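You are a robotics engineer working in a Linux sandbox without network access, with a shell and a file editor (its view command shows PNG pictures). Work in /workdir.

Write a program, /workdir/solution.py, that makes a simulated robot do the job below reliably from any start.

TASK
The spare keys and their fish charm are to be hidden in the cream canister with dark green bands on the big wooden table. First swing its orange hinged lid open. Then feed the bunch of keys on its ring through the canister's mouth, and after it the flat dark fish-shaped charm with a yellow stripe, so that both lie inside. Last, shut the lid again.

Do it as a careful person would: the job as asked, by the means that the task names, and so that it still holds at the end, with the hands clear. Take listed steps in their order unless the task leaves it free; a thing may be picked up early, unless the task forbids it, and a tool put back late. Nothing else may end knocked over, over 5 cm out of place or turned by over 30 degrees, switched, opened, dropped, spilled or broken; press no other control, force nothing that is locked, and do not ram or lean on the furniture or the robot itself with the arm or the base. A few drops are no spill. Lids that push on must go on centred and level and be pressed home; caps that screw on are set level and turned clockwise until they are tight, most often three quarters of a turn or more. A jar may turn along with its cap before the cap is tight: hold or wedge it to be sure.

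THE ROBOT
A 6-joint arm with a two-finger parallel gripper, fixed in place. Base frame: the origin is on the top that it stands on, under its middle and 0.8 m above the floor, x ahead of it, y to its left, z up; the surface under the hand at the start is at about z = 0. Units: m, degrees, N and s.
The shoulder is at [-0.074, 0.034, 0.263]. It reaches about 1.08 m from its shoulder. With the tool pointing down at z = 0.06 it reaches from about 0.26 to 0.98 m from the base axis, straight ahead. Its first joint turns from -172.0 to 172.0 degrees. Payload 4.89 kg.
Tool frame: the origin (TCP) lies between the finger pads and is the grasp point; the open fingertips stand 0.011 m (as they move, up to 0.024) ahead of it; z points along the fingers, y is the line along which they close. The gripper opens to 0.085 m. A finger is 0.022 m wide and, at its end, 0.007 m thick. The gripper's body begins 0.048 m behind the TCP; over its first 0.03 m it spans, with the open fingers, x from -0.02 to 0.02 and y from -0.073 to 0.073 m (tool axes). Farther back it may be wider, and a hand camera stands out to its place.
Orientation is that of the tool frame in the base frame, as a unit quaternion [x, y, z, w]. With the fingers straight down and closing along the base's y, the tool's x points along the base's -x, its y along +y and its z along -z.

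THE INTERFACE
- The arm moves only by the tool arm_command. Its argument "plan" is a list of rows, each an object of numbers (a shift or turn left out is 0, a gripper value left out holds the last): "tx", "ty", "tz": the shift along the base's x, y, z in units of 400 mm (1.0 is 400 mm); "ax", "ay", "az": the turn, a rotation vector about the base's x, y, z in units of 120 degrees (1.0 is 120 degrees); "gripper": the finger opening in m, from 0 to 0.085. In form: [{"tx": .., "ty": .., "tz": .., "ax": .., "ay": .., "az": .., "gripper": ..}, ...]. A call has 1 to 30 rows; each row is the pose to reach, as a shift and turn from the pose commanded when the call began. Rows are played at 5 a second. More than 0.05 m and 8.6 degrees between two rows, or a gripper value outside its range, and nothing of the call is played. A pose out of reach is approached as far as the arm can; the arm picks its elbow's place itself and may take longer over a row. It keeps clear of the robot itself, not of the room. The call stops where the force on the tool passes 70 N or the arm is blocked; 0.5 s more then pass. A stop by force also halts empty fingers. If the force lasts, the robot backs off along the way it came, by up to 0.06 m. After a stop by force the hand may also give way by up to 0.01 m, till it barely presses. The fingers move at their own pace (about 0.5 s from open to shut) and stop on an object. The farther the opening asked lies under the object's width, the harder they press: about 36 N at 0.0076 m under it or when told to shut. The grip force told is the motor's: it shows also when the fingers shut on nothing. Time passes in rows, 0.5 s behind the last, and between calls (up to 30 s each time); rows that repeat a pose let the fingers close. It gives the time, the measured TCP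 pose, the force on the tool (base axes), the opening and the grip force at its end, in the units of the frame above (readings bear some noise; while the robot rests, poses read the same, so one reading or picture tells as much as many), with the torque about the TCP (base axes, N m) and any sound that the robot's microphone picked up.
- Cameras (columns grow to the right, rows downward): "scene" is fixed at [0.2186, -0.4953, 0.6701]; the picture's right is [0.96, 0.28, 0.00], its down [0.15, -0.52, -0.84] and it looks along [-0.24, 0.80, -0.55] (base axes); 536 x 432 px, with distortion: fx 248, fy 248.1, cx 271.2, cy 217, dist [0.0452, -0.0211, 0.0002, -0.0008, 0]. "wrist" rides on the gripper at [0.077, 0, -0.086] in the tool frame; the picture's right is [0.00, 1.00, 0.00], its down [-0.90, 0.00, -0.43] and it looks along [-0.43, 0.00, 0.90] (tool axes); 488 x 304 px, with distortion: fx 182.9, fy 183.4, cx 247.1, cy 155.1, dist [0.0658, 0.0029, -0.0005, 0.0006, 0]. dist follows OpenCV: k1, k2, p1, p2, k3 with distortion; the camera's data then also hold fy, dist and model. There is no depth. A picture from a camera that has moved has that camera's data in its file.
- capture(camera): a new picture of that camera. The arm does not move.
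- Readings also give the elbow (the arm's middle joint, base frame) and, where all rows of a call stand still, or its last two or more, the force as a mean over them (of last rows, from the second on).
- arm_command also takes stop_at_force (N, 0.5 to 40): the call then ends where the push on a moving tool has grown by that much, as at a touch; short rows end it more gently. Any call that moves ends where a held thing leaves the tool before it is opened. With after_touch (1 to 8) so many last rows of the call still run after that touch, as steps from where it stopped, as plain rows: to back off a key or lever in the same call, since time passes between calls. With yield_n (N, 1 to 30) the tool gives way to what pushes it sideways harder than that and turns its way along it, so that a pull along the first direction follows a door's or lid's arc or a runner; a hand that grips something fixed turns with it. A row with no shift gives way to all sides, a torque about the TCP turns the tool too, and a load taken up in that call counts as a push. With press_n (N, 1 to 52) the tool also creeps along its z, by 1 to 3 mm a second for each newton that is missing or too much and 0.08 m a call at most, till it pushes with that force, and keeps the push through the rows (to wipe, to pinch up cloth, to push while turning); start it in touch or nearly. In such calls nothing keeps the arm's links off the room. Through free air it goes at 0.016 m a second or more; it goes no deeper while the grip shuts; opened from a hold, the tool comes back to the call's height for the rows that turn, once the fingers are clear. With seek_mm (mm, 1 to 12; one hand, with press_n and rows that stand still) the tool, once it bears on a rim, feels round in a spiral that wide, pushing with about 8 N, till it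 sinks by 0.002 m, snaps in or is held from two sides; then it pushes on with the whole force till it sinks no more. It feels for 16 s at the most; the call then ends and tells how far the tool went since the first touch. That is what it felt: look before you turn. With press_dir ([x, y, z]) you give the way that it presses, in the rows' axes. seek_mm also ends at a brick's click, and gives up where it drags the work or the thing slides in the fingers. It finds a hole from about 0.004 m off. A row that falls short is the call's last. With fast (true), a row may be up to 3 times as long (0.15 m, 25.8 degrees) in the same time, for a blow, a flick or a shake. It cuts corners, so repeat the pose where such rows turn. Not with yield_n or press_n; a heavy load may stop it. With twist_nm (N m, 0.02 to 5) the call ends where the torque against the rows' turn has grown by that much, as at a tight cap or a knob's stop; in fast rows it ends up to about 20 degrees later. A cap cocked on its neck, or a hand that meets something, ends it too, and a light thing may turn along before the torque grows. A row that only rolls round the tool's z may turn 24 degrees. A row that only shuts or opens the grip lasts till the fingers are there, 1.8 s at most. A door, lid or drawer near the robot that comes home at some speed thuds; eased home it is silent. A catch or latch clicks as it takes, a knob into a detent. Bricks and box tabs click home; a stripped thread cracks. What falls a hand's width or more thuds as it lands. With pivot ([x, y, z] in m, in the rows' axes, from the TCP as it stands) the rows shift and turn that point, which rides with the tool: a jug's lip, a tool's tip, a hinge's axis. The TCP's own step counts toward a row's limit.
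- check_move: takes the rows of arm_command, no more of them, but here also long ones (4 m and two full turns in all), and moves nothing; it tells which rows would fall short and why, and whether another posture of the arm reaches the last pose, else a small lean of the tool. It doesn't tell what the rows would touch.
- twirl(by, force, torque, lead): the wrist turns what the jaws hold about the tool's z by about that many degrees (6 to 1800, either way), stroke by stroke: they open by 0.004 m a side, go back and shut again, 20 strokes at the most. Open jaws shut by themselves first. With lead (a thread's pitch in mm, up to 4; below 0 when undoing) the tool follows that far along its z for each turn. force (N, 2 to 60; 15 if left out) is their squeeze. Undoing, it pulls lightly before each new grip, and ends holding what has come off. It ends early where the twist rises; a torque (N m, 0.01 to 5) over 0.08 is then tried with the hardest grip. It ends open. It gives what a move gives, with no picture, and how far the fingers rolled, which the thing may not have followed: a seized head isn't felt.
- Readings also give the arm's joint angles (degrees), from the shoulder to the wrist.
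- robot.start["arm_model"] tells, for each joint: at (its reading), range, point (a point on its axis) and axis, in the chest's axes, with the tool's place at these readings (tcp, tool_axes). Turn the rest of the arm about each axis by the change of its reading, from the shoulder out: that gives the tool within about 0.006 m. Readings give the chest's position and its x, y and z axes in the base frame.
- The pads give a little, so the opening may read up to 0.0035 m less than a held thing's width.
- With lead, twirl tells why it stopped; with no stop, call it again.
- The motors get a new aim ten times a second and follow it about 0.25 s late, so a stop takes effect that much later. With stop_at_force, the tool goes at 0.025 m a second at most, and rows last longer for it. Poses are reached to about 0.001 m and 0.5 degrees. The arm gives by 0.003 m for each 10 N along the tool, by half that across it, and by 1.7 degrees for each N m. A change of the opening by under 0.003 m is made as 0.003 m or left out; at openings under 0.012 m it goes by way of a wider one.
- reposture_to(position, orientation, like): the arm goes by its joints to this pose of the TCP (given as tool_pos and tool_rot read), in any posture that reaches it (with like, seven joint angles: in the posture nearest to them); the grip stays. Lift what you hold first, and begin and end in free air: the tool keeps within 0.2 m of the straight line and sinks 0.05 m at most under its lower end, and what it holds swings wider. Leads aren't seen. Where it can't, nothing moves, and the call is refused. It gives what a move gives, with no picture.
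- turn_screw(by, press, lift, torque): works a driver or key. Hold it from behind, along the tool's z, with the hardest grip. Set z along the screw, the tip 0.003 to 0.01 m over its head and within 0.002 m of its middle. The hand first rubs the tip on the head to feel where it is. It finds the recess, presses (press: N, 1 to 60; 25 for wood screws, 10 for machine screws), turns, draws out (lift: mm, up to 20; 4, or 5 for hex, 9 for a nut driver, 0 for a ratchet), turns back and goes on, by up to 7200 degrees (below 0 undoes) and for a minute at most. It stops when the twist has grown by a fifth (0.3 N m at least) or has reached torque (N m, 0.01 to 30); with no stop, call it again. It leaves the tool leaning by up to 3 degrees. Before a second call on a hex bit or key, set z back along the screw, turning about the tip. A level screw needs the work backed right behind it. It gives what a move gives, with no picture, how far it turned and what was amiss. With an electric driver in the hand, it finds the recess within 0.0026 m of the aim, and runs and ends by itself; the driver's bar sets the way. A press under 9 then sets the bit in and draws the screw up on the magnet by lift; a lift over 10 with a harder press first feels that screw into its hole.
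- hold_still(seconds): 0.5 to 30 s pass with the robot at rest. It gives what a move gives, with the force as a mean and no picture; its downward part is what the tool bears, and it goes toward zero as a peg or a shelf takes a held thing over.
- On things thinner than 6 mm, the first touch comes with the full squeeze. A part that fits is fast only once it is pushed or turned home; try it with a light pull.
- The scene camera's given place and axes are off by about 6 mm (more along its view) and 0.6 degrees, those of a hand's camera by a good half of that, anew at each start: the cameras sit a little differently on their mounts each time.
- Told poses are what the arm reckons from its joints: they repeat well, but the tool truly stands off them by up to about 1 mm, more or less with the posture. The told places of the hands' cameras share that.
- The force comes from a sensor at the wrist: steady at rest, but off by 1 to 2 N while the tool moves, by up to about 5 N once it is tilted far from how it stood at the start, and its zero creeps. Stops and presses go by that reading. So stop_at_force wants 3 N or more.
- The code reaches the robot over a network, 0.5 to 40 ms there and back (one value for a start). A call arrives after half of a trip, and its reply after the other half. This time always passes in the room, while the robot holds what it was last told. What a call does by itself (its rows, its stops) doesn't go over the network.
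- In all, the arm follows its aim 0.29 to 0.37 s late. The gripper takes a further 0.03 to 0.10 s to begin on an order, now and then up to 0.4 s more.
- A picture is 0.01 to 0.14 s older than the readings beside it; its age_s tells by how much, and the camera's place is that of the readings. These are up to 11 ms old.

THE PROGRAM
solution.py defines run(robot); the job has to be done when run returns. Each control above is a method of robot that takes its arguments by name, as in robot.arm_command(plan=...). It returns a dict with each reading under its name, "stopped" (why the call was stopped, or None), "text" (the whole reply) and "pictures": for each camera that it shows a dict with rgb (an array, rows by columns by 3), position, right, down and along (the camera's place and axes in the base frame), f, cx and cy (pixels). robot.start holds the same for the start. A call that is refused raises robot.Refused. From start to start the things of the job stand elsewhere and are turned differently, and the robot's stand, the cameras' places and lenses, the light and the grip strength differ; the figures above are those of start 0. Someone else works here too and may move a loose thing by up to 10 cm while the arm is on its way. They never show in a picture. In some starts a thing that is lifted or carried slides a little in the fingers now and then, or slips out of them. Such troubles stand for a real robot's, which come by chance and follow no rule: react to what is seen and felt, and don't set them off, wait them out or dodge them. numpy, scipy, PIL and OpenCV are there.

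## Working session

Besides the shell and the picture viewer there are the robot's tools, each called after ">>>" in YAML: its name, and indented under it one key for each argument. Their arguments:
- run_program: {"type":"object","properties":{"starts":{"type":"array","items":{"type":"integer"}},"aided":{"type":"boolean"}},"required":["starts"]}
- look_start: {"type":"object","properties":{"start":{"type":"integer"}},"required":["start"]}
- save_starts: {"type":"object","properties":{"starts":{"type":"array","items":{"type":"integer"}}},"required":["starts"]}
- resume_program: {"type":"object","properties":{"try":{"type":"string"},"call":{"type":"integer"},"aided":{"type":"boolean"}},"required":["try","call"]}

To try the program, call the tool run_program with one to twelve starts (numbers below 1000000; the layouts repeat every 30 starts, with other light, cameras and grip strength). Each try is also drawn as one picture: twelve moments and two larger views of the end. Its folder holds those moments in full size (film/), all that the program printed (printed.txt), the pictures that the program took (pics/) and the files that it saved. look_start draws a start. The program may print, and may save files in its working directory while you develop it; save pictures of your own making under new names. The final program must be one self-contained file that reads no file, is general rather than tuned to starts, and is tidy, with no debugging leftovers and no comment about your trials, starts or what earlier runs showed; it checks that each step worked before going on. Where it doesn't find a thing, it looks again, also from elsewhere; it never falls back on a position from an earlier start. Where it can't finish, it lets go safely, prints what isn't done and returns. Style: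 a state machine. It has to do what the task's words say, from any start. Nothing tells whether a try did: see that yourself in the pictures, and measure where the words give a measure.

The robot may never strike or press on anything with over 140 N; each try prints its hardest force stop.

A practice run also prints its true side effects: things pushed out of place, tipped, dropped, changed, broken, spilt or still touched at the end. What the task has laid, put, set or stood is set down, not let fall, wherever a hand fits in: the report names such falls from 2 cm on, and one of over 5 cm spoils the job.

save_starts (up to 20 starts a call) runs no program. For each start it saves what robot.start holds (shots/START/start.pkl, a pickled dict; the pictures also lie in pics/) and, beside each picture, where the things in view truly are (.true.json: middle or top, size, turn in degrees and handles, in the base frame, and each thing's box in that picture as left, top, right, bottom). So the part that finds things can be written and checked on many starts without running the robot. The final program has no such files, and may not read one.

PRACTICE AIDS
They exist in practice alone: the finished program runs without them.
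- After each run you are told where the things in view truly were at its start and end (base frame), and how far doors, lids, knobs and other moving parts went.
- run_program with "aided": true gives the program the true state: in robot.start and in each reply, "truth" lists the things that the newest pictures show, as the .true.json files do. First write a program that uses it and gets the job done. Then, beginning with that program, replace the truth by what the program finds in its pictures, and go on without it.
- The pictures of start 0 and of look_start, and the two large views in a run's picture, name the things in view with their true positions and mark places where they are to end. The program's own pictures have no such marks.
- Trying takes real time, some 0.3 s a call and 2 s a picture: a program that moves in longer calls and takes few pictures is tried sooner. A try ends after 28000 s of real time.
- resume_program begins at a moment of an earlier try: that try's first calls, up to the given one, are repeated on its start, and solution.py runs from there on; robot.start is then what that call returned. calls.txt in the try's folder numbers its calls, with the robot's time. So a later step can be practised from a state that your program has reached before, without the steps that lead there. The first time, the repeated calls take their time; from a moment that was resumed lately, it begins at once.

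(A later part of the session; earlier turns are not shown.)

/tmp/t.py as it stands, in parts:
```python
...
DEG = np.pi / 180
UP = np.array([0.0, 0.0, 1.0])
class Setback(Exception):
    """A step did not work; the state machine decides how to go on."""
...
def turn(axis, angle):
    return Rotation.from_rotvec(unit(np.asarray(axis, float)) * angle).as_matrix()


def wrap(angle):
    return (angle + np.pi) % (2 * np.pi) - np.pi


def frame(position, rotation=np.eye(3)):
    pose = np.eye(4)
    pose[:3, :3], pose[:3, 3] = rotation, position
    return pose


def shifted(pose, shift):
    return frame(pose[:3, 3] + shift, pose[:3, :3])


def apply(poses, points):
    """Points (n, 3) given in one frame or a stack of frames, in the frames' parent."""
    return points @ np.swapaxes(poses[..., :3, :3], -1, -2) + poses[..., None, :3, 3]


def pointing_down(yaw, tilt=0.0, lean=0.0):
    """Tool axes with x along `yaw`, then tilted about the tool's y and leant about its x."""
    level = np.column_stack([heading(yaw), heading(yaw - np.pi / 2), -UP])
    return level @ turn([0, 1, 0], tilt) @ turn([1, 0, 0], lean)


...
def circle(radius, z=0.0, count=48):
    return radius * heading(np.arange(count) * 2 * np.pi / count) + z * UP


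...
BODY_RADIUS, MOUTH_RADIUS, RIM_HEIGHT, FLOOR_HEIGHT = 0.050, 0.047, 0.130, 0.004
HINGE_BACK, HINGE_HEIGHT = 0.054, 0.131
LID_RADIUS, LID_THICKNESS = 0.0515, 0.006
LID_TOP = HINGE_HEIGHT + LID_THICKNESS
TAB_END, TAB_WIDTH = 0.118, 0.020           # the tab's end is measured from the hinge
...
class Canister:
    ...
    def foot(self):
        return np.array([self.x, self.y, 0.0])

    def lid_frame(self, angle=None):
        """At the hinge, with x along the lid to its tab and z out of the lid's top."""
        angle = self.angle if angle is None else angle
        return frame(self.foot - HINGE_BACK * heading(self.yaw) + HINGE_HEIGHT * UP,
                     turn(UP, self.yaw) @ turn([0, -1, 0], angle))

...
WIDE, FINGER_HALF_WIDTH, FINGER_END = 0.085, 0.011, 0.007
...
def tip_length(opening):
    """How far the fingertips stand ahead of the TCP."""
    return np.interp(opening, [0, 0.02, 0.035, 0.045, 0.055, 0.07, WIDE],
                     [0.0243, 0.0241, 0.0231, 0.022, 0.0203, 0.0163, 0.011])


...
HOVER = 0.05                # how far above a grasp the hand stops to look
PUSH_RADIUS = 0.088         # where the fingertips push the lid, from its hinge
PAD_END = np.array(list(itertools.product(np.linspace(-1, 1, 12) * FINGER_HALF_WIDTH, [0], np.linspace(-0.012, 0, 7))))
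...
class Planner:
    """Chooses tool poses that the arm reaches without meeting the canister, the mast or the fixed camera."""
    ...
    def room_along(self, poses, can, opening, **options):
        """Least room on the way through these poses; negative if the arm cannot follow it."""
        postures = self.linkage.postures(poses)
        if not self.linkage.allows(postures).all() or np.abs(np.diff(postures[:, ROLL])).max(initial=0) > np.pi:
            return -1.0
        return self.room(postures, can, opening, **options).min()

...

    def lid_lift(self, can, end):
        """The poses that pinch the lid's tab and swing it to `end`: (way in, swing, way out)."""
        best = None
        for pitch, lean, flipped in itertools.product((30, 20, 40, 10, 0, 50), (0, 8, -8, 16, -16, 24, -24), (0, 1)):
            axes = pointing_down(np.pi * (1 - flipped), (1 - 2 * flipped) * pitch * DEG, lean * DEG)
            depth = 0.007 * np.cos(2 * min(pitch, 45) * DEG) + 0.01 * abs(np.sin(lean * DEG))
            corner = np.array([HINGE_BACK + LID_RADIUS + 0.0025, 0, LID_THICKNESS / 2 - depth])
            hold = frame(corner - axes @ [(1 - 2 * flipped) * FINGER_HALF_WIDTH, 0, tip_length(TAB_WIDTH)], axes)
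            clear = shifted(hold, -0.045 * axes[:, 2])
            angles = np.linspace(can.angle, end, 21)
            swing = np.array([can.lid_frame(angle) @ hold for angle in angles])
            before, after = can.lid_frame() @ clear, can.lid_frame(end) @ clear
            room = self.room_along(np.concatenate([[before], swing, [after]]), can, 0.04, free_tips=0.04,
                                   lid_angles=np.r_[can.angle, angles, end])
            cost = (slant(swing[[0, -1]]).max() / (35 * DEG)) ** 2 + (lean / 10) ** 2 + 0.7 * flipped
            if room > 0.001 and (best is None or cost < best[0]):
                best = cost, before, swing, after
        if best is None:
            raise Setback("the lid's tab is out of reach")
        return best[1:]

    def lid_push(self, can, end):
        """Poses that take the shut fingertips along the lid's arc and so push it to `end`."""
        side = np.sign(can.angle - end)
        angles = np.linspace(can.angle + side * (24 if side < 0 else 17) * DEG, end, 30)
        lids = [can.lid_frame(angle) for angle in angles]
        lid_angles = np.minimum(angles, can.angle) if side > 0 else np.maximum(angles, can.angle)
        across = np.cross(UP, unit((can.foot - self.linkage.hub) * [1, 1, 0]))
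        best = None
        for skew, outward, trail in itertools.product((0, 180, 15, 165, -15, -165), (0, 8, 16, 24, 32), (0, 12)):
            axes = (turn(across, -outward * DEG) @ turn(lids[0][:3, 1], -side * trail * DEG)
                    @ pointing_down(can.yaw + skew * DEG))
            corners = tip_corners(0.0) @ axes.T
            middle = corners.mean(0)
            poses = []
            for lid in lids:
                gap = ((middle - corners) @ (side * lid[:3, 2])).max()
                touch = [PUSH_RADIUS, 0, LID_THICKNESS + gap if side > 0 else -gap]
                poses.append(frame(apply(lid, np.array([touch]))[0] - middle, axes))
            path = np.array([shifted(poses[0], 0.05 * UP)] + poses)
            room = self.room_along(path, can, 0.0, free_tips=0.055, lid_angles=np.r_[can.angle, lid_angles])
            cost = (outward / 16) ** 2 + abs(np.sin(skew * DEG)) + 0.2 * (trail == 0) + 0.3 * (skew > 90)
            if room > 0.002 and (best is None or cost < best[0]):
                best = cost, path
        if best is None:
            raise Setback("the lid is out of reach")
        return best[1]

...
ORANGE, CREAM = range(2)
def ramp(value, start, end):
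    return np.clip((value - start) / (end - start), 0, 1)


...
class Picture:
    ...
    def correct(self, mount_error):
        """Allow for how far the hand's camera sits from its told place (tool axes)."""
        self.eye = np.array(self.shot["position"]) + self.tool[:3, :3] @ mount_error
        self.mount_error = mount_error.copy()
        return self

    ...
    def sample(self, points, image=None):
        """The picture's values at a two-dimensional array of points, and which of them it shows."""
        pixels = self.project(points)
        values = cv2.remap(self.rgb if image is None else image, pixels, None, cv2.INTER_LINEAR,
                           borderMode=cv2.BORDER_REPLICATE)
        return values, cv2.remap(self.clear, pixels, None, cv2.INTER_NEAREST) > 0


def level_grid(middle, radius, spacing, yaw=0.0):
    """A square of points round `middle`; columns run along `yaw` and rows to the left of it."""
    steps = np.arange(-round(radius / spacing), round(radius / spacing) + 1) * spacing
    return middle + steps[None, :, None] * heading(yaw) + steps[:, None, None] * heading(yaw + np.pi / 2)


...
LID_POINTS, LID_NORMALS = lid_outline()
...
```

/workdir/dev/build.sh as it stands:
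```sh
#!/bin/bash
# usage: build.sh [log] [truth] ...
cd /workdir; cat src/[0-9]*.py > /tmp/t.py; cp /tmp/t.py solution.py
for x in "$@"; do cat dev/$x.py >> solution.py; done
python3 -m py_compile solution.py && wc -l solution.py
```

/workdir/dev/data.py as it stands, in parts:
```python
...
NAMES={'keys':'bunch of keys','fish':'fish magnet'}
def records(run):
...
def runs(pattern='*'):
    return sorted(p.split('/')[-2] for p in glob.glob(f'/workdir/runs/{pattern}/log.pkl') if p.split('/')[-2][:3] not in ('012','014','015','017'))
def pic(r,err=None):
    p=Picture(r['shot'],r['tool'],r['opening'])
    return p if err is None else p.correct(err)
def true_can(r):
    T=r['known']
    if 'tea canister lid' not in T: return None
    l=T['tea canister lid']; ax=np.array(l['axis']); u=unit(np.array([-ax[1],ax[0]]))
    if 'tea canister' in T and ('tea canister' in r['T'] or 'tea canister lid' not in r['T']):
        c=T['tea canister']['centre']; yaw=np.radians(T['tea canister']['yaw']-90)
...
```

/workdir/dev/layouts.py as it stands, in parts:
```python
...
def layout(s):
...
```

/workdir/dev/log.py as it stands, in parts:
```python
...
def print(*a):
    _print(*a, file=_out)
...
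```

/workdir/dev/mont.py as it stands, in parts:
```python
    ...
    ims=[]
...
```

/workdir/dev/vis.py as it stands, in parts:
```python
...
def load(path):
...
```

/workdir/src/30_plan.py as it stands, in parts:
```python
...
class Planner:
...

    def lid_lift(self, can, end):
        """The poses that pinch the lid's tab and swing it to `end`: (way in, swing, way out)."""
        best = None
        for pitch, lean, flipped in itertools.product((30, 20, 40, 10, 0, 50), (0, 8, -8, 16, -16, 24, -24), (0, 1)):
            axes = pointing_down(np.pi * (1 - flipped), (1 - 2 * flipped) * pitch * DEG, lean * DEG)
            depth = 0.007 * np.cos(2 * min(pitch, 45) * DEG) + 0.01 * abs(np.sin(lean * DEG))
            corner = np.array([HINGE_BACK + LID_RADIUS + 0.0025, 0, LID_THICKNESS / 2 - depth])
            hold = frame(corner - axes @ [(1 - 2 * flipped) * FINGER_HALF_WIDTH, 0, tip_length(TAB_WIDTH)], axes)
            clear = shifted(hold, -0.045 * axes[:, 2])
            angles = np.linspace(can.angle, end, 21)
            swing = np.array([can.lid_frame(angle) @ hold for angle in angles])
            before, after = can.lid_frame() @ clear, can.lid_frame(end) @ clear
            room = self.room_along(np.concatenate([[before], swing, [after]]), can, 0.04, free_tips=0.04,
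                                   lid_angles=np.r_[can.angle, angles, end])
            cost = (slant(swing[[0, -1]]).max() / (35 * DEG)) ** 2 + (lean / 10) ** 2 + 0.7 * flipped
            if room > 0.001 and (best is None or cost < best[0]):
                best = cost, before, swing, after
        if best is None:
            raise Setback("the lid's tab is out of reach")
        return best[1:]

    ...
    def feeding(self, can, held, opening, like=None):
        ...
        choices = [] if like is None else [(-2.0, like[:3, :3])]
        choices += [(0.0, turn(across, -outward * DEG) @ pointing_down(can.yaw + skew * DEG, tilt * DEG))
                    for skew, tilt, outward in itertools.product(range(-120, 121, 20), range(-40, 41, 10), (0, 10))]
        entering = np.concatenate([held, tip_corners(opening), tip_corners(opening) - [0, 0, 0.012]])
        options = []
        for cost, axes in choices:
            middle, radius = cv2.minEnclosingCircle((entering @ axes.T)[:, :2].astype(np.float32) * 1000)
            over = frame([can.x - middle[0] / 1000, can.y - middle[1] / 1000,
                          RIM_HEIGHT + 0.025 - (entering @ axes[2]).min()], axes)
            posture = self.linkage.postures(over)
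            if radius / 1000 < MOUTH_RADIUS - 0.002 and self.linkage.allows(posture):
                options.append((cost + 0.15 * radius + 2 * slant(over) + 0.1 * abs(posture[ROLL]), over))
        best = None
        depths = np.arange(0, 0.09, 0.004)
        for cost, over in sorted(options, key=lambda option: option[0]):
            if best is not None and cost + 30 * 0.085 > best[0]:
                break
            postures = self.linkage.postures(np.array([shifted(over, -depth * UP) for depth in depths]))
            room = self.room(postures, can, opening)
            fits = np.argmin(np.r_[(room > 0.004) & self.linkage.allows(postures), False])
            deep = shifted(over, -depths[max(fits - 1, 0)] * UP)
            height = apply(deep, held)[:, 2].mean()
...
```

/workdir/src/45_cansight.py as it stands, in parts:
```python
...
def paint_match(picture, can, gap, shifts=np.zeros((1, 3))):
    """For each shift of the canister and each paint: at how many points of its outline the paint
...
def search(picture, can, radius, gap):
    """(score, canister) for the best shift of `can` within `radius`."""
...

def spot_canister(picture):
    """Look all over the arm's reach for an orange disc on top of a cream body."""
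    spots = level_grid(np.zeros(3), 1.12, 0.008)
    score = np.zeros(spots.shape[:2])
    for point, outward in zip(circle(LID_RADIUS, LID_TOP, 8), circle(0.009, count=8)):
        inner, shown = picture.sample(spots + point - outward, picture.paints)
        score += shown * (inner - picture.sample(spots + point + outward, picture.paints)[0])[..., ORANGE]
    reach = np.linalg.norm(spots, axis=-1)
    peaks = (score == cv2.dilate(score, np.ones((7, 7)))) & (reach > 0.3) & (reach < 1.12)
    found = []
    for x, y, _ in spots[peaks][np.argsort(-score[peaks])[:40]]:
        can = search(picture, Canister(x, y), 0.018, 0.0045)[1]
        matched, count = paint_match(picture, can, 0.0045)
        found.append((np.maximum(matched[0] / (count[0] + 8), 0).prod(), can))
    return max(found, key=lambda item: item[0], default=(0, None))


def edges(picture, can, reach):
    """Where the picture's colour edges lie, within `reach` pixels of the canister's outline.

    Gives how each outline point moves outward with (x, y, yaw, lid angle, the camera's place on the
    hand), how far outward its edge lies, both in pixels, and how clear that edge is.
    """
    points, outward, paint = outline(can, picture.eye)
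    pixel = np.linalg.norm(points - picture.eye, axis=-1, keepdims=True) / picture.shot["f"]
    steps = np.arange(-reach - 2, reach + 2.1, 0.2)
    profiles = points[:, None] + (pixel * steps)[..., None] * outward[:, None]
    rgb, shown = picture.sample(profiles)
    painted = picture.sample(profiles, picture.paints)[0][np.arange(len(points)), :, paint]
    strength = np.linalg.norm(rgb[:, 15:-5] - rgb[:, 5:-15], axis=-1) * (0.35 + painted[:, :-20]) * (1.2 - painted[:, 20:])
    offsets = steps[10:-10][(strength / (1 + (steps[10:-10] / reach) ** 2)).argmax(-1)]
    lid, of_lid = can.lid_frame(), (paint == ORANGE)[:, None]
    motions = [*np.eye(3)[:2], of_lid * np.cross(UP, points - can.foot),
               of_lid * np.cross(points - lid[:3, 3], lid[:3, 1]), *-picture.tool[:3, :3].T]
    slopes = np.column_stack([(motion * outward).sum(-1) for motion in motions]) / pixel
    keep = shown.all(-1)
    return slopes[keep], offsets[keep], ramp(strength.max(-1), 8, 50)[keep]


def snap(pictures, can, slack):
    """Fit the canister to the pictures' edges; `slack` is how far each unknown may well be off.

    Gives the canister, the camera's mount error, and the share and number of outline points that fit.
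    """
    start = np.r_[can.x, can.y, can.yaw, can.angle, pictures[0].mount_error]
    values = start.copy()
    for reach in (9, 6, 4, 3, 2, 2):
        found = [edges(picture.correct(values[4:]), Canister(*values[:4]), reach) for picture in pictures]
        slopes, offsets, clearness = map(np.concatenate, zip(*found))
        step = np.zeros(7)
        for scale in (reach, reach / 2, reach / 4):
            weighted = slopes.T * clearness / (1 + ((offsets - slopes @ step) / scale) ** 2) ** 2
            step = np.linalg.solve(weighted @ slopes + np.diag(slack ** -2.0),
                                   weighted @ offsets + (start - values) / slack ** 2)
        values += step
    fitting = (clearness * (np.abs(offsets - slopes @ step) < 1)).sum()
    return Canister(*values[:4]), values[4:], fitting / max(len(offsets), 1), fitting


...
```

View /workdir/pics/m.png

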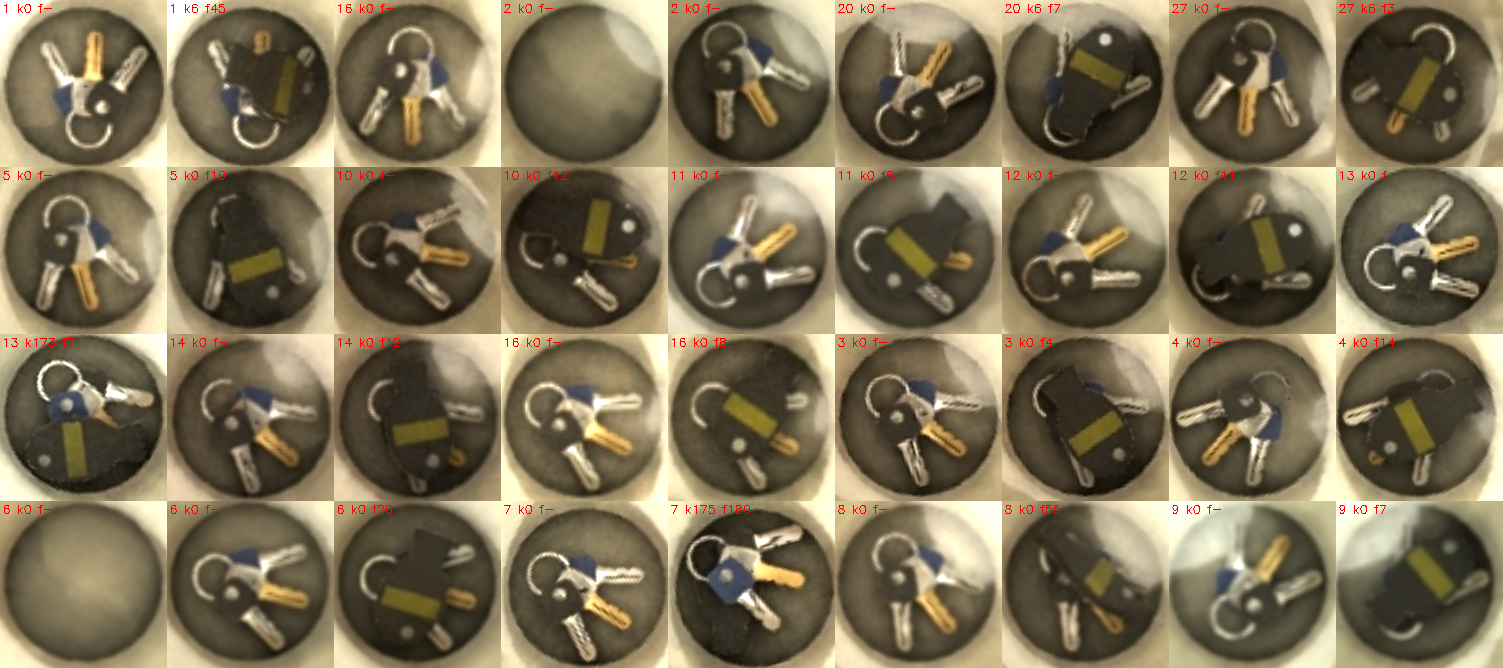

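```bash
cd /workdir && cat > src/15_things.py <<'E'
# ------------------------------------------------------------------------ the keys and the fish

WOOD, STEEL, BRASS, BLACK = (200, 150, 92), (180, 172, 150), (225, 195, 130), (70, 68, 60)
BLUE, YELLOW, WHITE = (105, 120, 175), (195, 180, 45), (240, 240, 225)


@dataclass(frozen=True)
class Grip:
    """A place to pinch a thing, in its own frame; `yaw` is the direction of the tool's x."""
    x: float
    y: float
    yaw: float
    width: float
    opening: float
    cost: float


@dataclass(frozen=True, eq=False)
class Shape:
    """A flat thing. Each of its two faces is a list of (colour, corners in mm), from the bottom up."""
    name: str
    height: float
    faces: tuple
    mark: tuple             # the colour that tells it from other things
    grips: tuple

    @property
    def outline(self):
        corners = np.concatenate([part for _, part in self.faces[0]]).astype(np.float32)
        hull = cv2.convexHull(corners)[:, 0] / 1000
        return np.column_stack([hull, np.zeros(len(hull))])


def both_ways(x, y, yaw, width, opening, cost, blind_cost=0.0):
    return (Grip(x, y, yaw * DEG, width, opening, cost),
            Grip(x, y, (yaw + 180) * DEG, width, opening, cost + blind_cost))


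def disc(x, y, radius):
    return circle(radius, count=16)[:, :2] + (x, y)


def symmetric(half):
    return np.array(half + [(x, -y) for x, y in half[::-1]], float)


def fan_of_keys(*heads):
    """Three keys on a ring, with heads of these colours."""
    parts = [(STEEL, disc(-21, -1, 13)), (WOOD, disc(-21, -1, 12))]
    for angle, head, blade in zip((-32, 0, 32), heads, (STEEL, BRASS, STEEL)):
        swung = turn(UP, angle * DEG)[:2, :2].T
        parts.append((blade, symmetric([(27, 4.2), (54, 4), (56, 1.5)]) @ swung + (-21, 0)))
        parts.append((head, symmetric([(5, 8), (8, 11), (25, 11), (28, 6)]) @ swung + (-21, 0)))
    return parts


KEYS = Shape("keys", 0.007, (fan_of_keys(BLUE, STEEL, BLACK), fan_of_keys(BLACK, STEEL, BLUE)), BLUE,
             both_ways(0.030, 0.0, 180, 0.0088, 0.017, 0.0, 1.5)
             + both_ways(0.0195, 0.0255, 212, 0.0088, 0.018, 0.6, 1.5)
             + both_ways(-0.030, -0.001, 0, 0.0256, 0.035, 1.5, 1.5))

FISH_BODY = (BLACK, symmetric([(-35, 3), (-28, 13), (-16, 18), (-3, 19.5), (9, 17), (18, 9.5), (35, 11)]))
FISH_FACE = [FISH_BODY, (YELLOW, symmetric([(-14, 16), (-2, 16)])), (WHITE, disc(-26.5, 4.5, 3.7))]
FISH = Shape("fish", 0.006, (FISH_FACE, [FISH_BODY]), YELLOW,
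             both_ways(-0.005, 0.0, 0, 0.039, 0.052, 0.0)
             + both_ways(0.029, 0.0, 180, 0.020, 0.034, 0.9, 0.7)
             + both_ways(0.0005, 0.0, 90, 0.069, 0.081, 3.0)
             + sum((both_ways(-0.005, 0.0, skew, 0.039, 0.052 + (skew / 400) ** 2, (skew / 20) ** 2)
                    for skew in (-12, 12, -24, 24, -34, 34, -42, 42)), ()))


@dataclass(frozen=True)
class Lying:
    """A thing as it lies on the table."""
    shape: Shape
    x: float
    y: float
    yaw: float
    face: int = 0

    @property
    def pose(self):
        return frame([self.x, self.y, self.shape.height / 2], turn(UP, self.yaw))


E
cat > src/50_sight.py <<'E'
# ----------------------------------------------------------------- seeing the keys and the fish

PATTERN_RADIUS = 0.042


def tints(rgb):
    """How grey, dark, blue and yellow each pixel is; the table's wood is none of these."""
    red, green, blue = np.moveaxis(rgb + 4, -1, 0)
    return np.dstack([ramp(blue / red, 0.55, 0.8), 0.7 * ramp(np.maximum(red, blue), 125, 85),
                      1.5 * ramp(blue / red, 1.05, 1.4) * ramp(green / red, 0.85, 1.0),
                      1.5 * ramp(green / red, 0.8, 0.88) * ramp(blue / green, 0.62, 0.48)]).astype(np.float32)


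@lru_cache(maxsize=None)
def face_tints(shape, face):
    """The tints of a face on bare wood, at two pixels a millimetre."""
    half = round(2000 * PATTERN_RADIUS)
    rgb = np.full((2 * half + 1, 2 * half + 1, 3), WOOD, np.float32)
    for colour, corners in shape.faces[face]:
        cv2.fillPoly(rgb, [np.int32(16 * (2 * corners + half))], colour, shift=4)
    return tints(rgb)


def pattern(shape, face, yaw, spacing):
    """The tints of a turned face on a level grid of this spacing."""
    fine = cv2.GaussianBlur(face_tints(shape, face), (0, 0), 1200 * spacing)
    grid = level_grid(np.zeros(3), PATTERN_RADIUS, spacing, -yaw)[..., :2]
    return cv2.remap(fine, np.float32(2000 * (grid + PATTERN_RADIUS)), None, cv2.INTER_LINEAR)


def top_view(picture, can, middle, radius, spacing):
    """The tints on a level grid round `middle`; blank where the fingers or the canister hide them."""
    grid = level_grid(middle, radius, spacing)
    rgb, shown = picture.sample(grid)
    for points in (can.foot + np.concatenate([circle(BODY_RADIUS, z, 16) for z in (0, RIM_HEIGHT)]),
                   apply(can.lid_frame(), LID_POINTS)):
        points = points[points[:, 2] < picture.eye[2] - 0.005]
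        if len(points):
            beyond = picture.eye + (points - picture.eye) * (picture.eye[2] - middle[2]) / (picture.eye[2] - points[:, 2:])
            hidden = np.zeros(shown.shape, np.uint8)
            cv2.fillConvexPoly(hidden, cv2.convexHull(np.int32((beyond - grid[0, 0])[:, :2] / spacing)), 1)
            shown &= hidden == 0
    return grid, cv2.GaussianBlur(tints(rgb) * shown[..., None], (0, 0), 0.5)


def best_match(shape, view, faces, yaws, spacing):
    """(likeness, thing) for the place, face and turn that match a top view best."""
    grid, seen = view
    best = (0.0, None)
    for face, yaw in itertools.product(faces, yaws):
        wanted = pattern(shape, face, yaw, spacing)
        wanted -= wanted.mean((0, 1))
        size = len(wanted)
        mean, square = [cv2.blur(image, (size, size))[size // 2:-(size // 2), size // 2:-(size // 2)] for image in (seen, seen ** 2)]
        spread = np.sqrt(np.maximum(square - mean ** 2, 0).sum(-1) + 0.01) * size
        likeness = cv2.matchTemplate(seen, wanted, cv2.TM_CCORR) / (spread * np.linalg.norm(wanted))
        _, top, _, (column, row) = cv2.minMaxLoc(likeness)
        if top > best[0]:
            x, y, _ = grid[row + size // 2, column + size // 2]
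            best = top, Lying(shape, x, y, yaw, face)
    return best


def find(shape, picture, can, around, radius, faces=(0,)):
    """The thing, if the picture shows it on the table within about `radius` of `around`."""
    level = (shape.height - 0.002) * UP
    view = top_view(picture, can, around * [1, 1, 0] + level, radius + PATTERN_RADIUS, 0.003)
    likeness, thing = best_match(shape, view, faces, np.arange(0, 360, 15) * DEG, 0.003)
    for spacing, step in ((0.0015, 4), (0.0006, 1)):
        if thing is None:
            return 0, None
        view = top_view(picture, can, [thing.x, thing.y, 0] + level, PATTERN_RADIUS + 4 * spacing, spacing)
        likeness, thing = best_match(shape, view, [thing.face], thing.yaw + np.arange(-3, 4) * step * DEG, spacing)
    return likeness, thing


E
cat > dev/test_find.py <<'E'
import sys; sys.path.insert(0,'/workdir/dev')
from data import *
import time, collections
cal=pickle.load(open('/workdir/dev/cal.pkl','rb')); rng=np.random.default_rng(0)
rows=[]
for run in runs(sys.argv[1] if len(sys.argv)>1 else '*'):
    for r in records(run):
        if run not in cal or r['held']: continue
        tc=true_can(r); p=pic(r,cal[run])
        for shape in (KEYS,FISH):
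            T=r['T'].get(NAMES[shape.name]) or r['known'].get(NAMES[shape.name])
            t0=time.time(); s,th=find(shape,p,tc,tc.foot,0.45); dt=time.time()-t0
            if th is None: continue
            e=np.array([th.x,th.y,0])-[*T['centre'][:2],0] if T else np.ones(3)
            rows.append(dict(run=run,n=r['n'],state=r['state'],name=shape.name,s=s,e=np.linalg.norm(e)*1000,et=1000*e@p.tool[:3,:3],ey=wrap(th.yaw-T['yaw']*DEG)/DEG if T else 0,d=np.linalg.norm(th.pose[:3,3]-p.eye),dt=dt,target=r['target'],x=th.x,y=th.y,yaw=th.yaw))
pickle.dump(rows,open('/tmp/rows.pkl','wb'))
for name in('keys','fish'):
    R=[x for x in rows if x['name']==name]; good=[x for x in R if x['e']<12 and abs(x['ey'])<25]; bad=[x for x in R if not(x['e']<12 and abs(x['ey'])<25)]
    print(name,'t %.2f'%np.mean([x['dt'] for x in R]))
    for lo,hi in((0,.2),(.2,.27),(.27,.45),(.45,2)):
        G=[x for x in good if lo<=x['d']<hi]
        if G: print('  d',lo,hi,len(G),'score pct',np.percentile([x['s'] for x in G],[0,10,50,100]).round(2),'err tool mean',np.mean([x['et'][:2] for x in G],0).round(1),'std',np.std([x['et'][:2] for x in G],0).round(1),'max',max(x['e'] for x in G).round(1),'yaw',np.mean([x['ey'] for x in G]).round(1),np.std([x['ey'] for x in G]).round(1))
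    print('  bad',[(x['run'][2:],x['n'],round(x['s'],2),round(x['e']),round(x['d'],2)) for x in sorted(bad,key=lambda x:-x['s'])[:6]])
    print('  missed in pick',[(x['run'][2:],x['n'],round(x['s'],2),round(x['e'])) for x in R if x['state']=='pick' and x['target']==name and (x['e']>12 or x['s']<.7)])
E
dev/build.sh && time python3 dev/test_find.py
```

```text
1355 solution.py
keys t 0.73
  d 0 0.2 21 score pct [0.8  0.81 0.85 0.88] err tool mean [-0.1 -0.2] std [1.  0.8] max 2.1 yaw 0.5 0.8
  d 0.2 0.27 22 score pct [0.67 0.78 0.83 0.88] err tool mean [-0.1 -0.1] std [0.9 1.1] max 2.7 yaw 1.4 0.8
  d 0.27 0.45 51 score pct [0.53 0.73 0.83 0.88] err tool mean [ 0.2 -0.8] std [1.2 1.5] max 5.4 yaw 1.9 1.9
  d 0.45 2 17 score pct [0.59 0.67 0.74 0.82] err tool mean [ 1.  -1.7] std [2.5 2.2] max 7.4 yaw 1.2 2.4
  bad [('6_start1', 68, 0.59, 340, np.float64(0.47)), ('8_start3', 76, 0.51, 316, np.float64(0.43)), ('8_start3', 58, 0.51, 317, np.float64(0.44)), ('8_start8', 9, 0.5, 476, np.float64(0.48)), ('8_start4', 63, 0.5, 163, np.float64(0.34)), ('8_start8', 41, 0.5, 316, np.float64(0.44))]
  missed in pick []
fish t 0.73
  d 0 0.2 28 score pct [0.82 0.87 0.91 0.93] err tool mean [-0.7  0.3] std [1.2 1.1] max 3.7 yaw -0.2 0.6
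  d 0.2 0.27 47 score pct [0.47 0.85 0.9  0.93] err tool mean [0.4 0.2] std [1.1 1.2] max 3.6 yaw 0.0 0.9
  d 0.27 0.45 70 score pct [0.43 0.64 0.81 0.89] err tool mean [ 0.4 -0.5] std [1.5 1.7] max 5.5 yaw -0.1 1.7
  d 0.45 2 13 score pct [0.48 0.5  0.58 0.87] err tool mean [-0.2 -1.8] std [3.  3.6] max 12.0 yaw -0.2 1.2
  bad [('6_start2', 7, 0.71, 16, np.float64(0.37)), ('6_start2', 40, 0.7, 12, np.float64(0.39)), ('6_start2', 52, 0.69, 13, np.float64(0.39)), ('8_start13', 2, 0.56, 12, np.float64(0.59)), ('6_start2', 54, 0.53, 13, np.float64(0.34)), ('8_start7', 2, 0.53, 17, np.float64(0.67))]
  missed in pick []
real	6m15.860s
user	6m14.252s
sys	0m2.460s
```

```bash
cd /workdir && cat dev/layouts.py; python3 - <<'E'
s=open('/workdir/src/30_plan.py').read()
a=s.index('    def lid_lift'); b=s.index('    def lid_push')
s=s[:a]+'''    def lid_swing(self, can, end):
        """The poses that pinch the lid's tab by its sides and swing it to `end`: (way in, swing, way out)."""
        angles = np.linspace(can.angle, end, 21)
        best = None
        for offset, lean, side in itertools.product(range(-30, 31, 10), (0, 4, -4, 8, -8, 16, -16), (1, -1)):
            pitch = max(angles.mean() + offset * DEG, 0.0)
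            axes = pointing_down(np.pi * (side > 0), side * pitch, lean * DEG)
            depth = 0.007 * np.cos(2 * min(pitch, 45 * DEG)) + 0.01 * abs(np.sin(lean * DEG))
            on_tab = np.array([HINGE_BACK + LID_RADIUS + 0.0025, 0, LID_THICKNESS / 2 - depth])
            on_tip = [side * FINGER_HALF_WIDTH * np.clip(2 - pitch / (45 * DEG), -1, 1), 0, tip_length(TAB_WIDTH)]
            hold = frame(on_tab - axes @ on_tip, axes)
            clear = shifted(hold, -0.035 * axes[:, 2])
            swing = np.array([can.lid_frame(angle) @ hold for angle in angles])
            before, after = can.lid_frame() @ clear, can.lid_frame(end) @ clear
            room = self.room_along(np.concatenate([[before], swing, [after]]), can, TAB_OPENING, free_tips=0.04,
                                   lid_angles=np.r_[can.angle, angles, end])
            cost = (offset / 20) ** 2 + (lean / 3) ** 2 + 0.7 * (side < 0)
            if room > 0.001 and (best is None or cost < best[0]):
                best = cost, before, swing, after
                self.why=(offset,lean,side)
        if best is None:
            raise Setback("the lid's tab is out of reach")
        return best[1:]

'''+s[b:]
s=s.replace("PUSH_RADIUS = 0.088 ","TAB_OPENING = 0.04\nPUSH_RADIUS = 0.088 ")
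open('/workdir/src/30_plan.py','w').write(s)
E
dev/build.sh; cat > /tmp/a.py <<'E'
import sys; sys.path[:0]=['/workdir/dev','/tmp']
from t import *
import layouts as L
print([k for k in dir(L) if not k.startswith('_')][-10:])
E
python3 /tmp/a.py
```

```text
import pickle, json, numpy as np
def layout(s):
    d=pickle.load(open(f'/workdir/shots/{s}/start.pkl','rb')); T={}
    for c in ('scene','wrist'):
        for t in json.load(open(f'/workdir/shots/{s}/pics/000_{c}.true.json'))['things']: T[t['name']]=t
    if 'fish magnet' not in T: T['fish magnet']={'centre':[0.05,0.993,0.003],'yaw':-90}
    l=T['tea canister lid']; ax=np.array(l['axis']); u=np.array([-ax[1],ax[0]])
    if 'tea canister' in T: c=T['tea canister']['centre']; yaw=np.radians(T['tea canister']['yaw']-90)
    else: c=l['centre']; yaw=np.arctan2(u[1],u[0])
    k=T['bunch of keys']; f=T['fish magnet']
    return d,(c[0],c[1],yaw),(*k['centre'][:2],np.radians(k['yaw'])),(*f['centre'][:2],np.radians(f['yaw']))
1359 solution.py
['json', 'layout', 'np', 'pickle']
```

```bash
cd /workdir && cat > /tmp/a.py <<'E'
import sys,time; sys.path[:0]=['/workdir/dev','/tmp']
from t import *
from layouts import layout
def strokes(P,c):
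    out=[]
    for a,b in((0,53),(53,105)):
        try: P.lid_swing(Canister(*c,a*DEG),b*DEG); out.append(P.why)
        except Setback: out.append(None)
    return out
for s in range(30):
    d,c,k,f=layout(s); P=Planner(d); r=np.hypot(*c[:2]); b=np.arctan2(c[1],c[0]); t0=time.time()
    o=strokes(P,c); dt=time.time()-t0
    c2=(c[0]*(r+.08)/r,c[1]*(r+.08)/r,c[2])
    print(s,'r %.2f tab rel %4.0f'%(r,wrap(c[2]-b)/DEG),o,'| +8cm',strokes(P,c2) if r>0.75 else '','%.1fs'%dt)
E
python3 /tmp/a.py
```

```text
0 r 0.65 tab rel   17 [(0, 0, 1), (0, 0, 1)] | +8cm  1.9s
1 r 0.70 tab rel  -99 [(0, 0, 1), (0, 0, 1)] | +8cm  2.3s
2 r 0.80 tab rel   75 [(0, 0, 1), (0, 0, 1)] | +8cm [(-10, 0, 1), (-10, 0, 1)] 1.8s
3 r 0.81 tab rel -148 [(0, 0, 1), (30, 0, 1)] | +8cm [(20, 0, 1), (30, -16, 1)] 1.1s
4 r 0.78 tab rel -115 [(0, 0, 1), (10, 0, 1)] | +8cm [(20, 0, 1), (30, -4, 1)] 1.3s
5 r 0.73 tab rel  166 [(0, 0, -1), (20, 0, -1)] | +8cm  0.9s
6 r 0.66 tab rel  -97 [(0, 0, 1), (0, 0, 1)] | +8cm  2.0s
7 r 0.55 tab rel  -94 [(0, 0, 1), (0, 0, 1)] | +8cm  2.3s
8 r 0.78 tab rel -178 [(0, 0, -1), (20, 0, -1)] | +8cm [(20, 0, -1), None] 0.8s
9 r 0.66 tab rel -158 [(0, 0, 1), (0, 0, 1)] | +8cm  2.0s
10 r 0.82 tab rel   96 [(0, 0, 1), (0, 0, 1)] | +8cm [(0, 0, 1), (10, 4, 1)] 1.8s
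11 r 0.68 tab rel -119 [(0, 0, 1), (0, 0, 1)] | +8cm  2.1s
12 r 0.67 tab rel  101 [(0, 0, 1), (0, 0, 1)] | +8cm  2.0s
13 r 0.61 tab rel -101 [(0, 0, 1), (0, 0, 1)] | +8cm  2.3s
14 r 0.69 tab rel -125 [(0, 0, 1), (0, 0, 1)] | +8cm  1.9s
15 r 0.69 tab rel  -60 [(0, 0, 1), (0, 0, 1)] | +8cm  2.1s
16 r 0.89 tab rel -109 [(30, 0, 1), (30, -8, 1)] | +8cm [(30, -16, 1), None] 0.6s
17 r 0.72 tab rel   22 [(-10, 0, 1), (0, 0, 1)] | +8cm  1.3s
18 r 0.80 tab rel  -16 [(-20, 0, 1), (-10, 0, 1)] | +8cm [(-30, 0, 1), (-30, 0, 1)] 0.7s
19 r 0.64 tab rel -159 [(0, 0, 1), (0, 0, 1)] | +8cm  2.0s
20 r 0.67 tab rel   93 [(0, 0, 1), (0, 0, 1)] | +8cm  2.1s
21 r 0.72 tab rel   79 [(0, 0, 1), (0, 0, 1)] | +8cm  2.2s
22 r 0.74 tab rel  177 [(0, 0, -1), (20, 0, -1)] | +8cm  0.8s
23 r 0.62 tab rel  -94 [(0, 0, 1), (0, 0, 1)] | +8cm  2.3s
24 r 0.77 tab rel  174 [(10, 0, -1), (30, 0, -1)] | +8cm [(20, 0, -1), None] 0.6s
25 r 0.67 tab rel    4 [(0, 0, 1), (0, 0, 1)] | +8cm  1.3s
26 r 0.71 tab rel   -8 [(-10, 0, 1), (0, 0, 1)] | +8cm  0.8s
27 r 0.88 tab rel   71 [(-30, 0, 1), (-30, 0, 1)] | +8cm [None, (-30, 16, 1)] 0.8s
28 r 0.69 tab rel   86 [(0, 0, 1), (0, 0, 1)] | +8cm  2.1s
29 r 0.53 tab rel  160 [(0, 0, -1), (0, 0, -1)] | +8cm  1.4s
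```

```bash
cd /workdir && python3 - <<'E'
s=open('/workdir/src/30_plan.py').read()
a=s.index('    def lid_swing'); b=s.index('    def lid_push')
s=s[:a]+'''    def lid_lift(self, can, end):
        """The poses that pinch the lid's tab by its sides and swing it to `end`: (way in, swing, way out)."""
        angles = np.linspace(can.angle, end, 21)
        choices = itertools.product(range(-30, 31, 10), (0, 4, -4, 8, -8, 16, -16, 24, -24), (1, -1))
        for offset, lean, side in sorted(choices, key=lambda c: (c[0] / 20) ** 2 + (c[1] / 3) ** 2 - 0.35 * c[2]):
            pitch = max(angles.mean() + offset * DEG, 0.0)
            axes = pointing_down(np.pi * (side > 0), side * pitch, lean * DEG)
            depth = 0.007 * np.cos(2 * min(pitch, 45 * DEG)) + 0.01 * abs(np.sin(lean * DEG))
            on_tab = np.array([HINGE_BACK + LID_RADIUS + 0.003, 0, LID_THICKNESS / 2 - depth])
            on_tip = [side * FINGER_HALF_WIDTH * min(2 - pitch / (45 * DEG), 1), 0, tip_length(TAB_WIDTH)]
            hold = frame(on_tab - axes @ on_tip, axes)
            clear = shifted(hold, -0.045 * axes[:, 2])
            swing = np.array([can.lid_frame(angle) @ hold for angle in angles])
            before, after = can.lid_frame() @ clear, can.lid_frame(end) @ clear
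            if self.room_along(np.concatenate([[before], swing, [after]]), can, TAB_OPENING, free_tips=0.04,
                               lid_angles=np.r_[can.angle, angles, end]) > 0.001:
                return before, swing, after
        raise Setback("the lid's tab is out of reach")

'''+s[b:]
s=s.replace("RIM_HEIGHT + 0.025 - (entering","RIM_HEIGHT + 0.035 - (entering").replace("depths = np.arange(0, 0.09, 0.004)","depths = np.arange(0, 0.1, 0.004)")
open('/workdir/src/30_plan.py','w').write(s)

s=open('/workdir/src/15_things.py').read()
s=s.replace("both_ways(0.030, 0.0, 180","both_ways(0.032, 0.0, 180").replace("both_ways(0.0195, 0.0255, 212","both_ways(0.0205, 0.026, 212")
s=s.replace("BLUE, YELLOW, WHITE = (105, 120, 175), (195, 180, 45), (240, 240, 225)\n","BLUE, YELLOW, WHITE = (105, 120, 175), (195, 180, 45), (240, 240, 225)\nBLUE_TINT, YELLOW_TINT = 2, 3\n")
s=s.replace("    mark: tuple             # the colour that tells it from other things","    mark: int               # the tint that tells it from other things")
s=s.replace("STEEL, BLUE)), BLUE,","STEEL, BLUE)), BLUE_TINT,").replace("[FISH_BODY]), YELLOW,","[FISH_BODY]), YELLOW_TINT,")
open('/workdir/src/15_things.py','w').write(s)

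s=open('/workdir/src/45_cansight.py').read()
a=s.index('def spot_canister'); b=s.index('def edges')
s=s[:a]+'''def spot_canister(picture):
    """Look all over the arm's reach for an orange disc on top of a cream body; None if there is none."""
    spots = level_grid(np.zeros(3), 1.12, 0.008)
    score = np.zeros(spots.shape[:2])
    for point, outward in zip(circle(LID_RADIUS, LID_TOP, 8), circle(0.009, count=8)):
        inner, shown = picture.sample(spots + point - outward, picture.paints)
        score += shown * (inner - picture.sample(spots + point + outward, picture.paints)[0])[..., ORANGE]
    reach = np.linalg.norm(spots, axis=-1)
    peaks = (score == cv2.dilate(score, np.ones((7, 7)))) & (reach > 0.3) & (reach < 1.12)
    best = 0.1, None
    for x, y, _ in spots[peaks][np.argsort(-score[peaks])[:40]]:
        can = search(picture, Canister(x, y), 0.018, 0.0045)[1]
        matched, count = paint_match(picture, can, 0.0045)
        likeness = np.maximum(matched[0] / (count[0] + 8), 0).prod()
        if likeness > best[0]:
            best = likeness, can
    return best[1]


'''+s[b:]
a=s.index('def snap')
s=s[:a]+'''def snap(pictures, can, turns=(0, 0), mount_slack=0.0):
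    """Fit the canister to the pictures' edges: (canister, the camera's mount error, whether it fits well).

    `turns` says by how many degrees its yaw and its lid's angle may well be off.
    """
    slack = np.r_[0.01, 0.01, np.multiply(turns, DEG), [mount_slack] * 3] + 1e-6
    start = np.r_[can.x, can.y, can.yaw, can.angle, pictures[0].mount_error]
    values = start.copy()
    for reach in (9, 6, 4, 3, 2, 2):
        found = [edges(picture.correct(values[4:]), Canister(*values[:4]), reach) for picture in pictures]
        slopes, offsets, clearness = map(np.concatenate, zip(*found))
        step = np.zeros(7)
        for scale in (reach, reach / 2, reach / 4):
            weighted = slopes.T * clearness / (1 + ((offsets - slopes @ step) / scale) ** 2) ** 2
            step = np.linalg.solve(weighted @ slopes + np.diag(slack ** -2.0),
                                   weighted @ offsets + (start - values) / slack ** 2)
        values += step
    fitting = (clearness * (np.abs(offsets - slopes @ step) < 1)).sum()
    return Canister(*values[:3], max(values[3], 0.0)), values[4:], fitting > max(0.55 * len(offsets), 30)


def best_turn(pictures, can, name, choices, gap):
    """The canister with that choice for its yaw or its lid's angle which the paints bear out best."""
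    return max((replace(can, **{name: choice}) for choice in choices),
               key=lambda trial: sum(paint_match(picture, trial, gap)[0].sum() for picture in pictures))


def measure_shut_canister(pictures, guess):
    """(canister, the camera's mount error) from two pictures taken with the hand turned about, or None."""
    first, second = [search(picture, guess, 0.11, 0.005)[1] for picture in pictures]
    can = replace(first, x=(first.x + second.x) / 2, y=(first.y + second.y) / 2)
    can = snap(pictures, can, mount_slack=0.004)[0]
    can = best_turn(pictures, can, "yaw", np.arange(-180, 180, 3) * DEG, 0.002)
    can, mount_error, fits = snap(pictures, can, (5, 0), 0.004)
    return (can, mount_error) if fits and np.linalg.norm(mount_error[:2]) < 0.009 else None


def follow_canister(picture, can):
    """The canister, with its lid as it was, wherever this picture shows it nearby; else None."""
    seen, _, fits = snap([picture], search(picture, can, 0.11, 0.006)[1], (1, 1))
    return seen if fits else None


def canister_is_missing(picture, can):
    matched, count = paint_match(picture, can, 0.006)
    return count.sum() > 35 and matched.sum() < 0.2 * count.sum()


def survey_canister(picture, can):
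    """The canister's place, turn and lid angle from a picture that shows all of it; else None."""
    angles = np.arange(0, 121, 2) * DEG
    seen = max((search(picture, replace(can, angle=angle), 0.13, 0.007) for angle in (can.angle, *angles[::9])),
               key=lambda item: item[0])[1]
    for gap in (0.005, 0.003):
        seen = best_turn([picture], seen, "angle", angles, gap)
        seen = best_turn([picture], seen, "yaw", seen.yaw + np.arange(-40, 41, 2) * DEG, gap)
        seen, _, fits = snap([picture], seen, (4, 4))
    return seen if fits else None


'''
open('/workdir/src/45_cansight.py','w').write(s)

s=open('/workdir/src/50_sight.py').read()
a=s.index('def find')
s=s[:a]+'''def find(shape, picture, can, around, radius, faces, least):
    """The thing, if the picture shows it on the table near `around` with at least this likeness."""
    level = (shape.height - 0.002) * UP
    view = top_view(picture, can, around * [1, 1, 0] + level, radius + PATTERN_RADIUS, 0.003)
    likeness, thing = best_match(shape, view, faces, np.arange(0, 360, 15) * DEG, 0.003)
    for spacing, step in ((0.0015, 4), (0.0006, 1)):
        if likeness < 0.6 * least:
            return None
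        view = top_view(picture, can, [thing.x, thing.y, 0] + level, PATTERN_RADIUS + 4 * spacing, spacing)
        likeness, thing = best_match(shape, view, [thing.face], thing.yaw + np.arange(-3, 4) * step * DEG, spacing)
    if likeness < least:
        return None
    marked = mark_shift(thing, picture, np.eye(4), 0.015) is not None
    return thing if marked or likeness > 0.78 else None


def mark_shift(thing, picture, motion, radius):
    """How far the thing's coloured mark lies from where it would be after `motion`; None if it does not show."""
    wanted = pattern(thing.shape, thing.face, thing.yaw, 0.001)[..., thing.shape.mark]
    if not wanted.any():
        return None
    expected = np.average(level_grid(thing.pose[:3, 3], PATTERN_RADIUS, 0.001).reshape(-1, 3), 0, wanted.ravel())
    grid = level_grid(expected, radius, 0.001)
    rgb, shown = picture.sample(apply(motion, grid))
    seen = tints(rgb)[..., thing.shape.mark] * shown
    if seen.sum() < 0.15 * wanted.sum():
        return None
    return np.average(grid.reshape(-1, 3), 0, seen.ravel() ** 2) - expected


def canister_floor(picture, can):
    """The colours on the canister's floor, in its own frame; blank beyond the floor."""
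    grid = level_grid(can.foot + 0.008 * UP, 0.045, 0.0015, can.yaw)
    rgb, shown = picture.sample(grid)
    return rgb, shown & (np.linalg.norm(grid - can.foot, axis=-1) < 0.04)


def has_arrived(shape, floor, earlier_floor):
    """Whether the floor shows the thing's mark, or at least details that it did not show before."""
    def details(rgb, shown):
        level = np.log(rgb[..., 1] + 10)
        return (cv2.GaussianBlur(level, (0, 0), 1) - cv2.GaussianBlur(level, (0, 0), 3)) * shown

    rgb, shown = floor
    brightened = rgb * 150 / np.percentile(rgb, 90)
    mark = (tints(brightened)[..., shape.mark] * shown).sum()
    now = details(*floor)
    before = np.zeros_like(now) if earlier_floor is None else details(*earlier_floor)
    change = np.sqrt(cv2.matchTemplate(np.pad(before, 3), now, cv2.TM_SQDIFF).min() / shown.sum())
    return mark, change


def bare_table(picture, can, radius):
    """Spots round the canister where the picture shows nothing but wood within `radius`."""
    grid = level_grid(can.foot, 0.42, 0.003)
    rgb, shown = picture.sample(grid)
    red, green, blue = np.moveaxis(rgb + 1, -1, 0)
    wood = shown & (green / red > 0.62) & (green / red < 0.92) & (blue / green > 0.45) & (blue / green < 0.8)
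    if not wood.any():
        return []
    level = np.log(green)
    wood &= green > 0.7 * np.median(green[wood])
    wood &= np.abs(cv2.GaussianBlur(level, (0, 0), 1.0) - cv2.GaussianBlur(level, (0, 0), 4)) < 0.08
    wood &= np.linalg.norm(grid - picture.eye, axis=-1) < 0.45
    room = cv2.distanceTransform(np.pad(wood, 1).astype(np.uint8), cv2.DIST_L2, 3)[1:-1, 1:-1] * 0.003
    return grid[::7, ::7][room[::7, ::7] > radius]


'''
open('/workdir/src/50_sight.py','w').write(s)
E
dev/build.sh; cat > /tmp/a.py <<'E'
import sys; sys.path.insert(0,'/workdir/dev')
from data import *
cal=pickle.load(open('/workdir/dev/cal.pkl','rb'))
for run in runs():
    prev=None; out=[]
    for r in records(run):
        if r['state'] not in('check_inside','check_lid'): continue
        c=true_can(r)
        if c.angle<1.5: continue
        p=pic(r,cal[run]); c=follow_canister(p,c); fl=canister_floor(p,c)
        K=r['known']; ins=''.join(k[0] for k in NAMES if NAMES[k] in K and np.hypot(*(np.array(K[NAMES[k]]['centre'][:2])-c.foot[:2]))<.05)
        b,ch=has_arrived(KEYS,fl,prev); y,_=has_arrived(FISH,fl,prev)
        out.append('%-2s b%3.0f y%3.0f c%.3f'%(ins,b,y,ch))
        if ins=='k': prev=fl
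    print('%-11s'%run[2:],' | '.join(out))
E
python3 /tmp/a.py
```

```text
1426 solution.py
6_start1       b  0 y  0 c0.018 | k  b 25 y  5 c0.156 | kf b 20 y164 c0.143
6_start16      b  0 y  0 c0.020 | k  b 18 y  5 c0.138
6_start2       b  0 y  0 c0.024 |    b  0 y  0 c0.024 |    b  0 y  0 c0.025 | k  b 23 y 18 c0.151
6_start20      b  0 y  0 c0.032 | k  b 17 y  6 c0.167 | kf b 23 y264 c0.177
6_start27      b  0 y  0 c0.018 | k  b 13 y  2 c0.163 | kf b  0 y259 c0.167
6_start5       b  0 y  0 c0.019 | k  b 25 y  2 c0.138 | kf b  0 y293 c0.129
8_start10      b  0 y  0 c0.024 | k  b  1 y  3 c0.162 | kf b  0 y293 c0.142
8_start11      b  0 y  0 c0.022 | k  b 33 y  2 c0.147 | kf b  0 y301 c0.190
8_start12      b  0 y  0 c0.023 | k  b 13 y 12 c0.147 | kf b  0 y262 c0.163
8_start13      b  0 y  0 c0.021 | k  b 54 y 10 c0.160 | kf b 69 y194 c0.204
8_start14      b  0 y  0 c0.022 | k  b 36 y  2 c0.141 | kf b  0 y265 c0.155
8_start16      b  0 y  0 c0.018 | k  b 15 y  5 c0.144 | kf b  0 y334 c0.125
8_start3       b  0 y  0 c0.021 | k  b 26 y  2 c0.149 | kf b  0 y272 c0.160
8_start4       b  0 y  0 c0.018 | k  b 29 y  5 c0.138 | kf b  0 y303 c0.132
8_start6       b  0 y  0 c0.019 |    b  0 y  0 c0.018 |    b  0 y  0 c0.020 | k  b 25 y 11 c0.152 | kf b  0 y331 c0.162
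8_start7       b  0 y  0 c0.020 | k  b 23 y  5 c0.159 | kf b145 y 10 c0.219
8_start8       b  0 y  0 c0.024 | k  b 22 y  4 c0.138 | kf b  0 y 89 c0.111
8_start9       b  0 y  0 c0.022 | k  b 42 y 21 c0.131 | kf b  0 y259 c0.135
```

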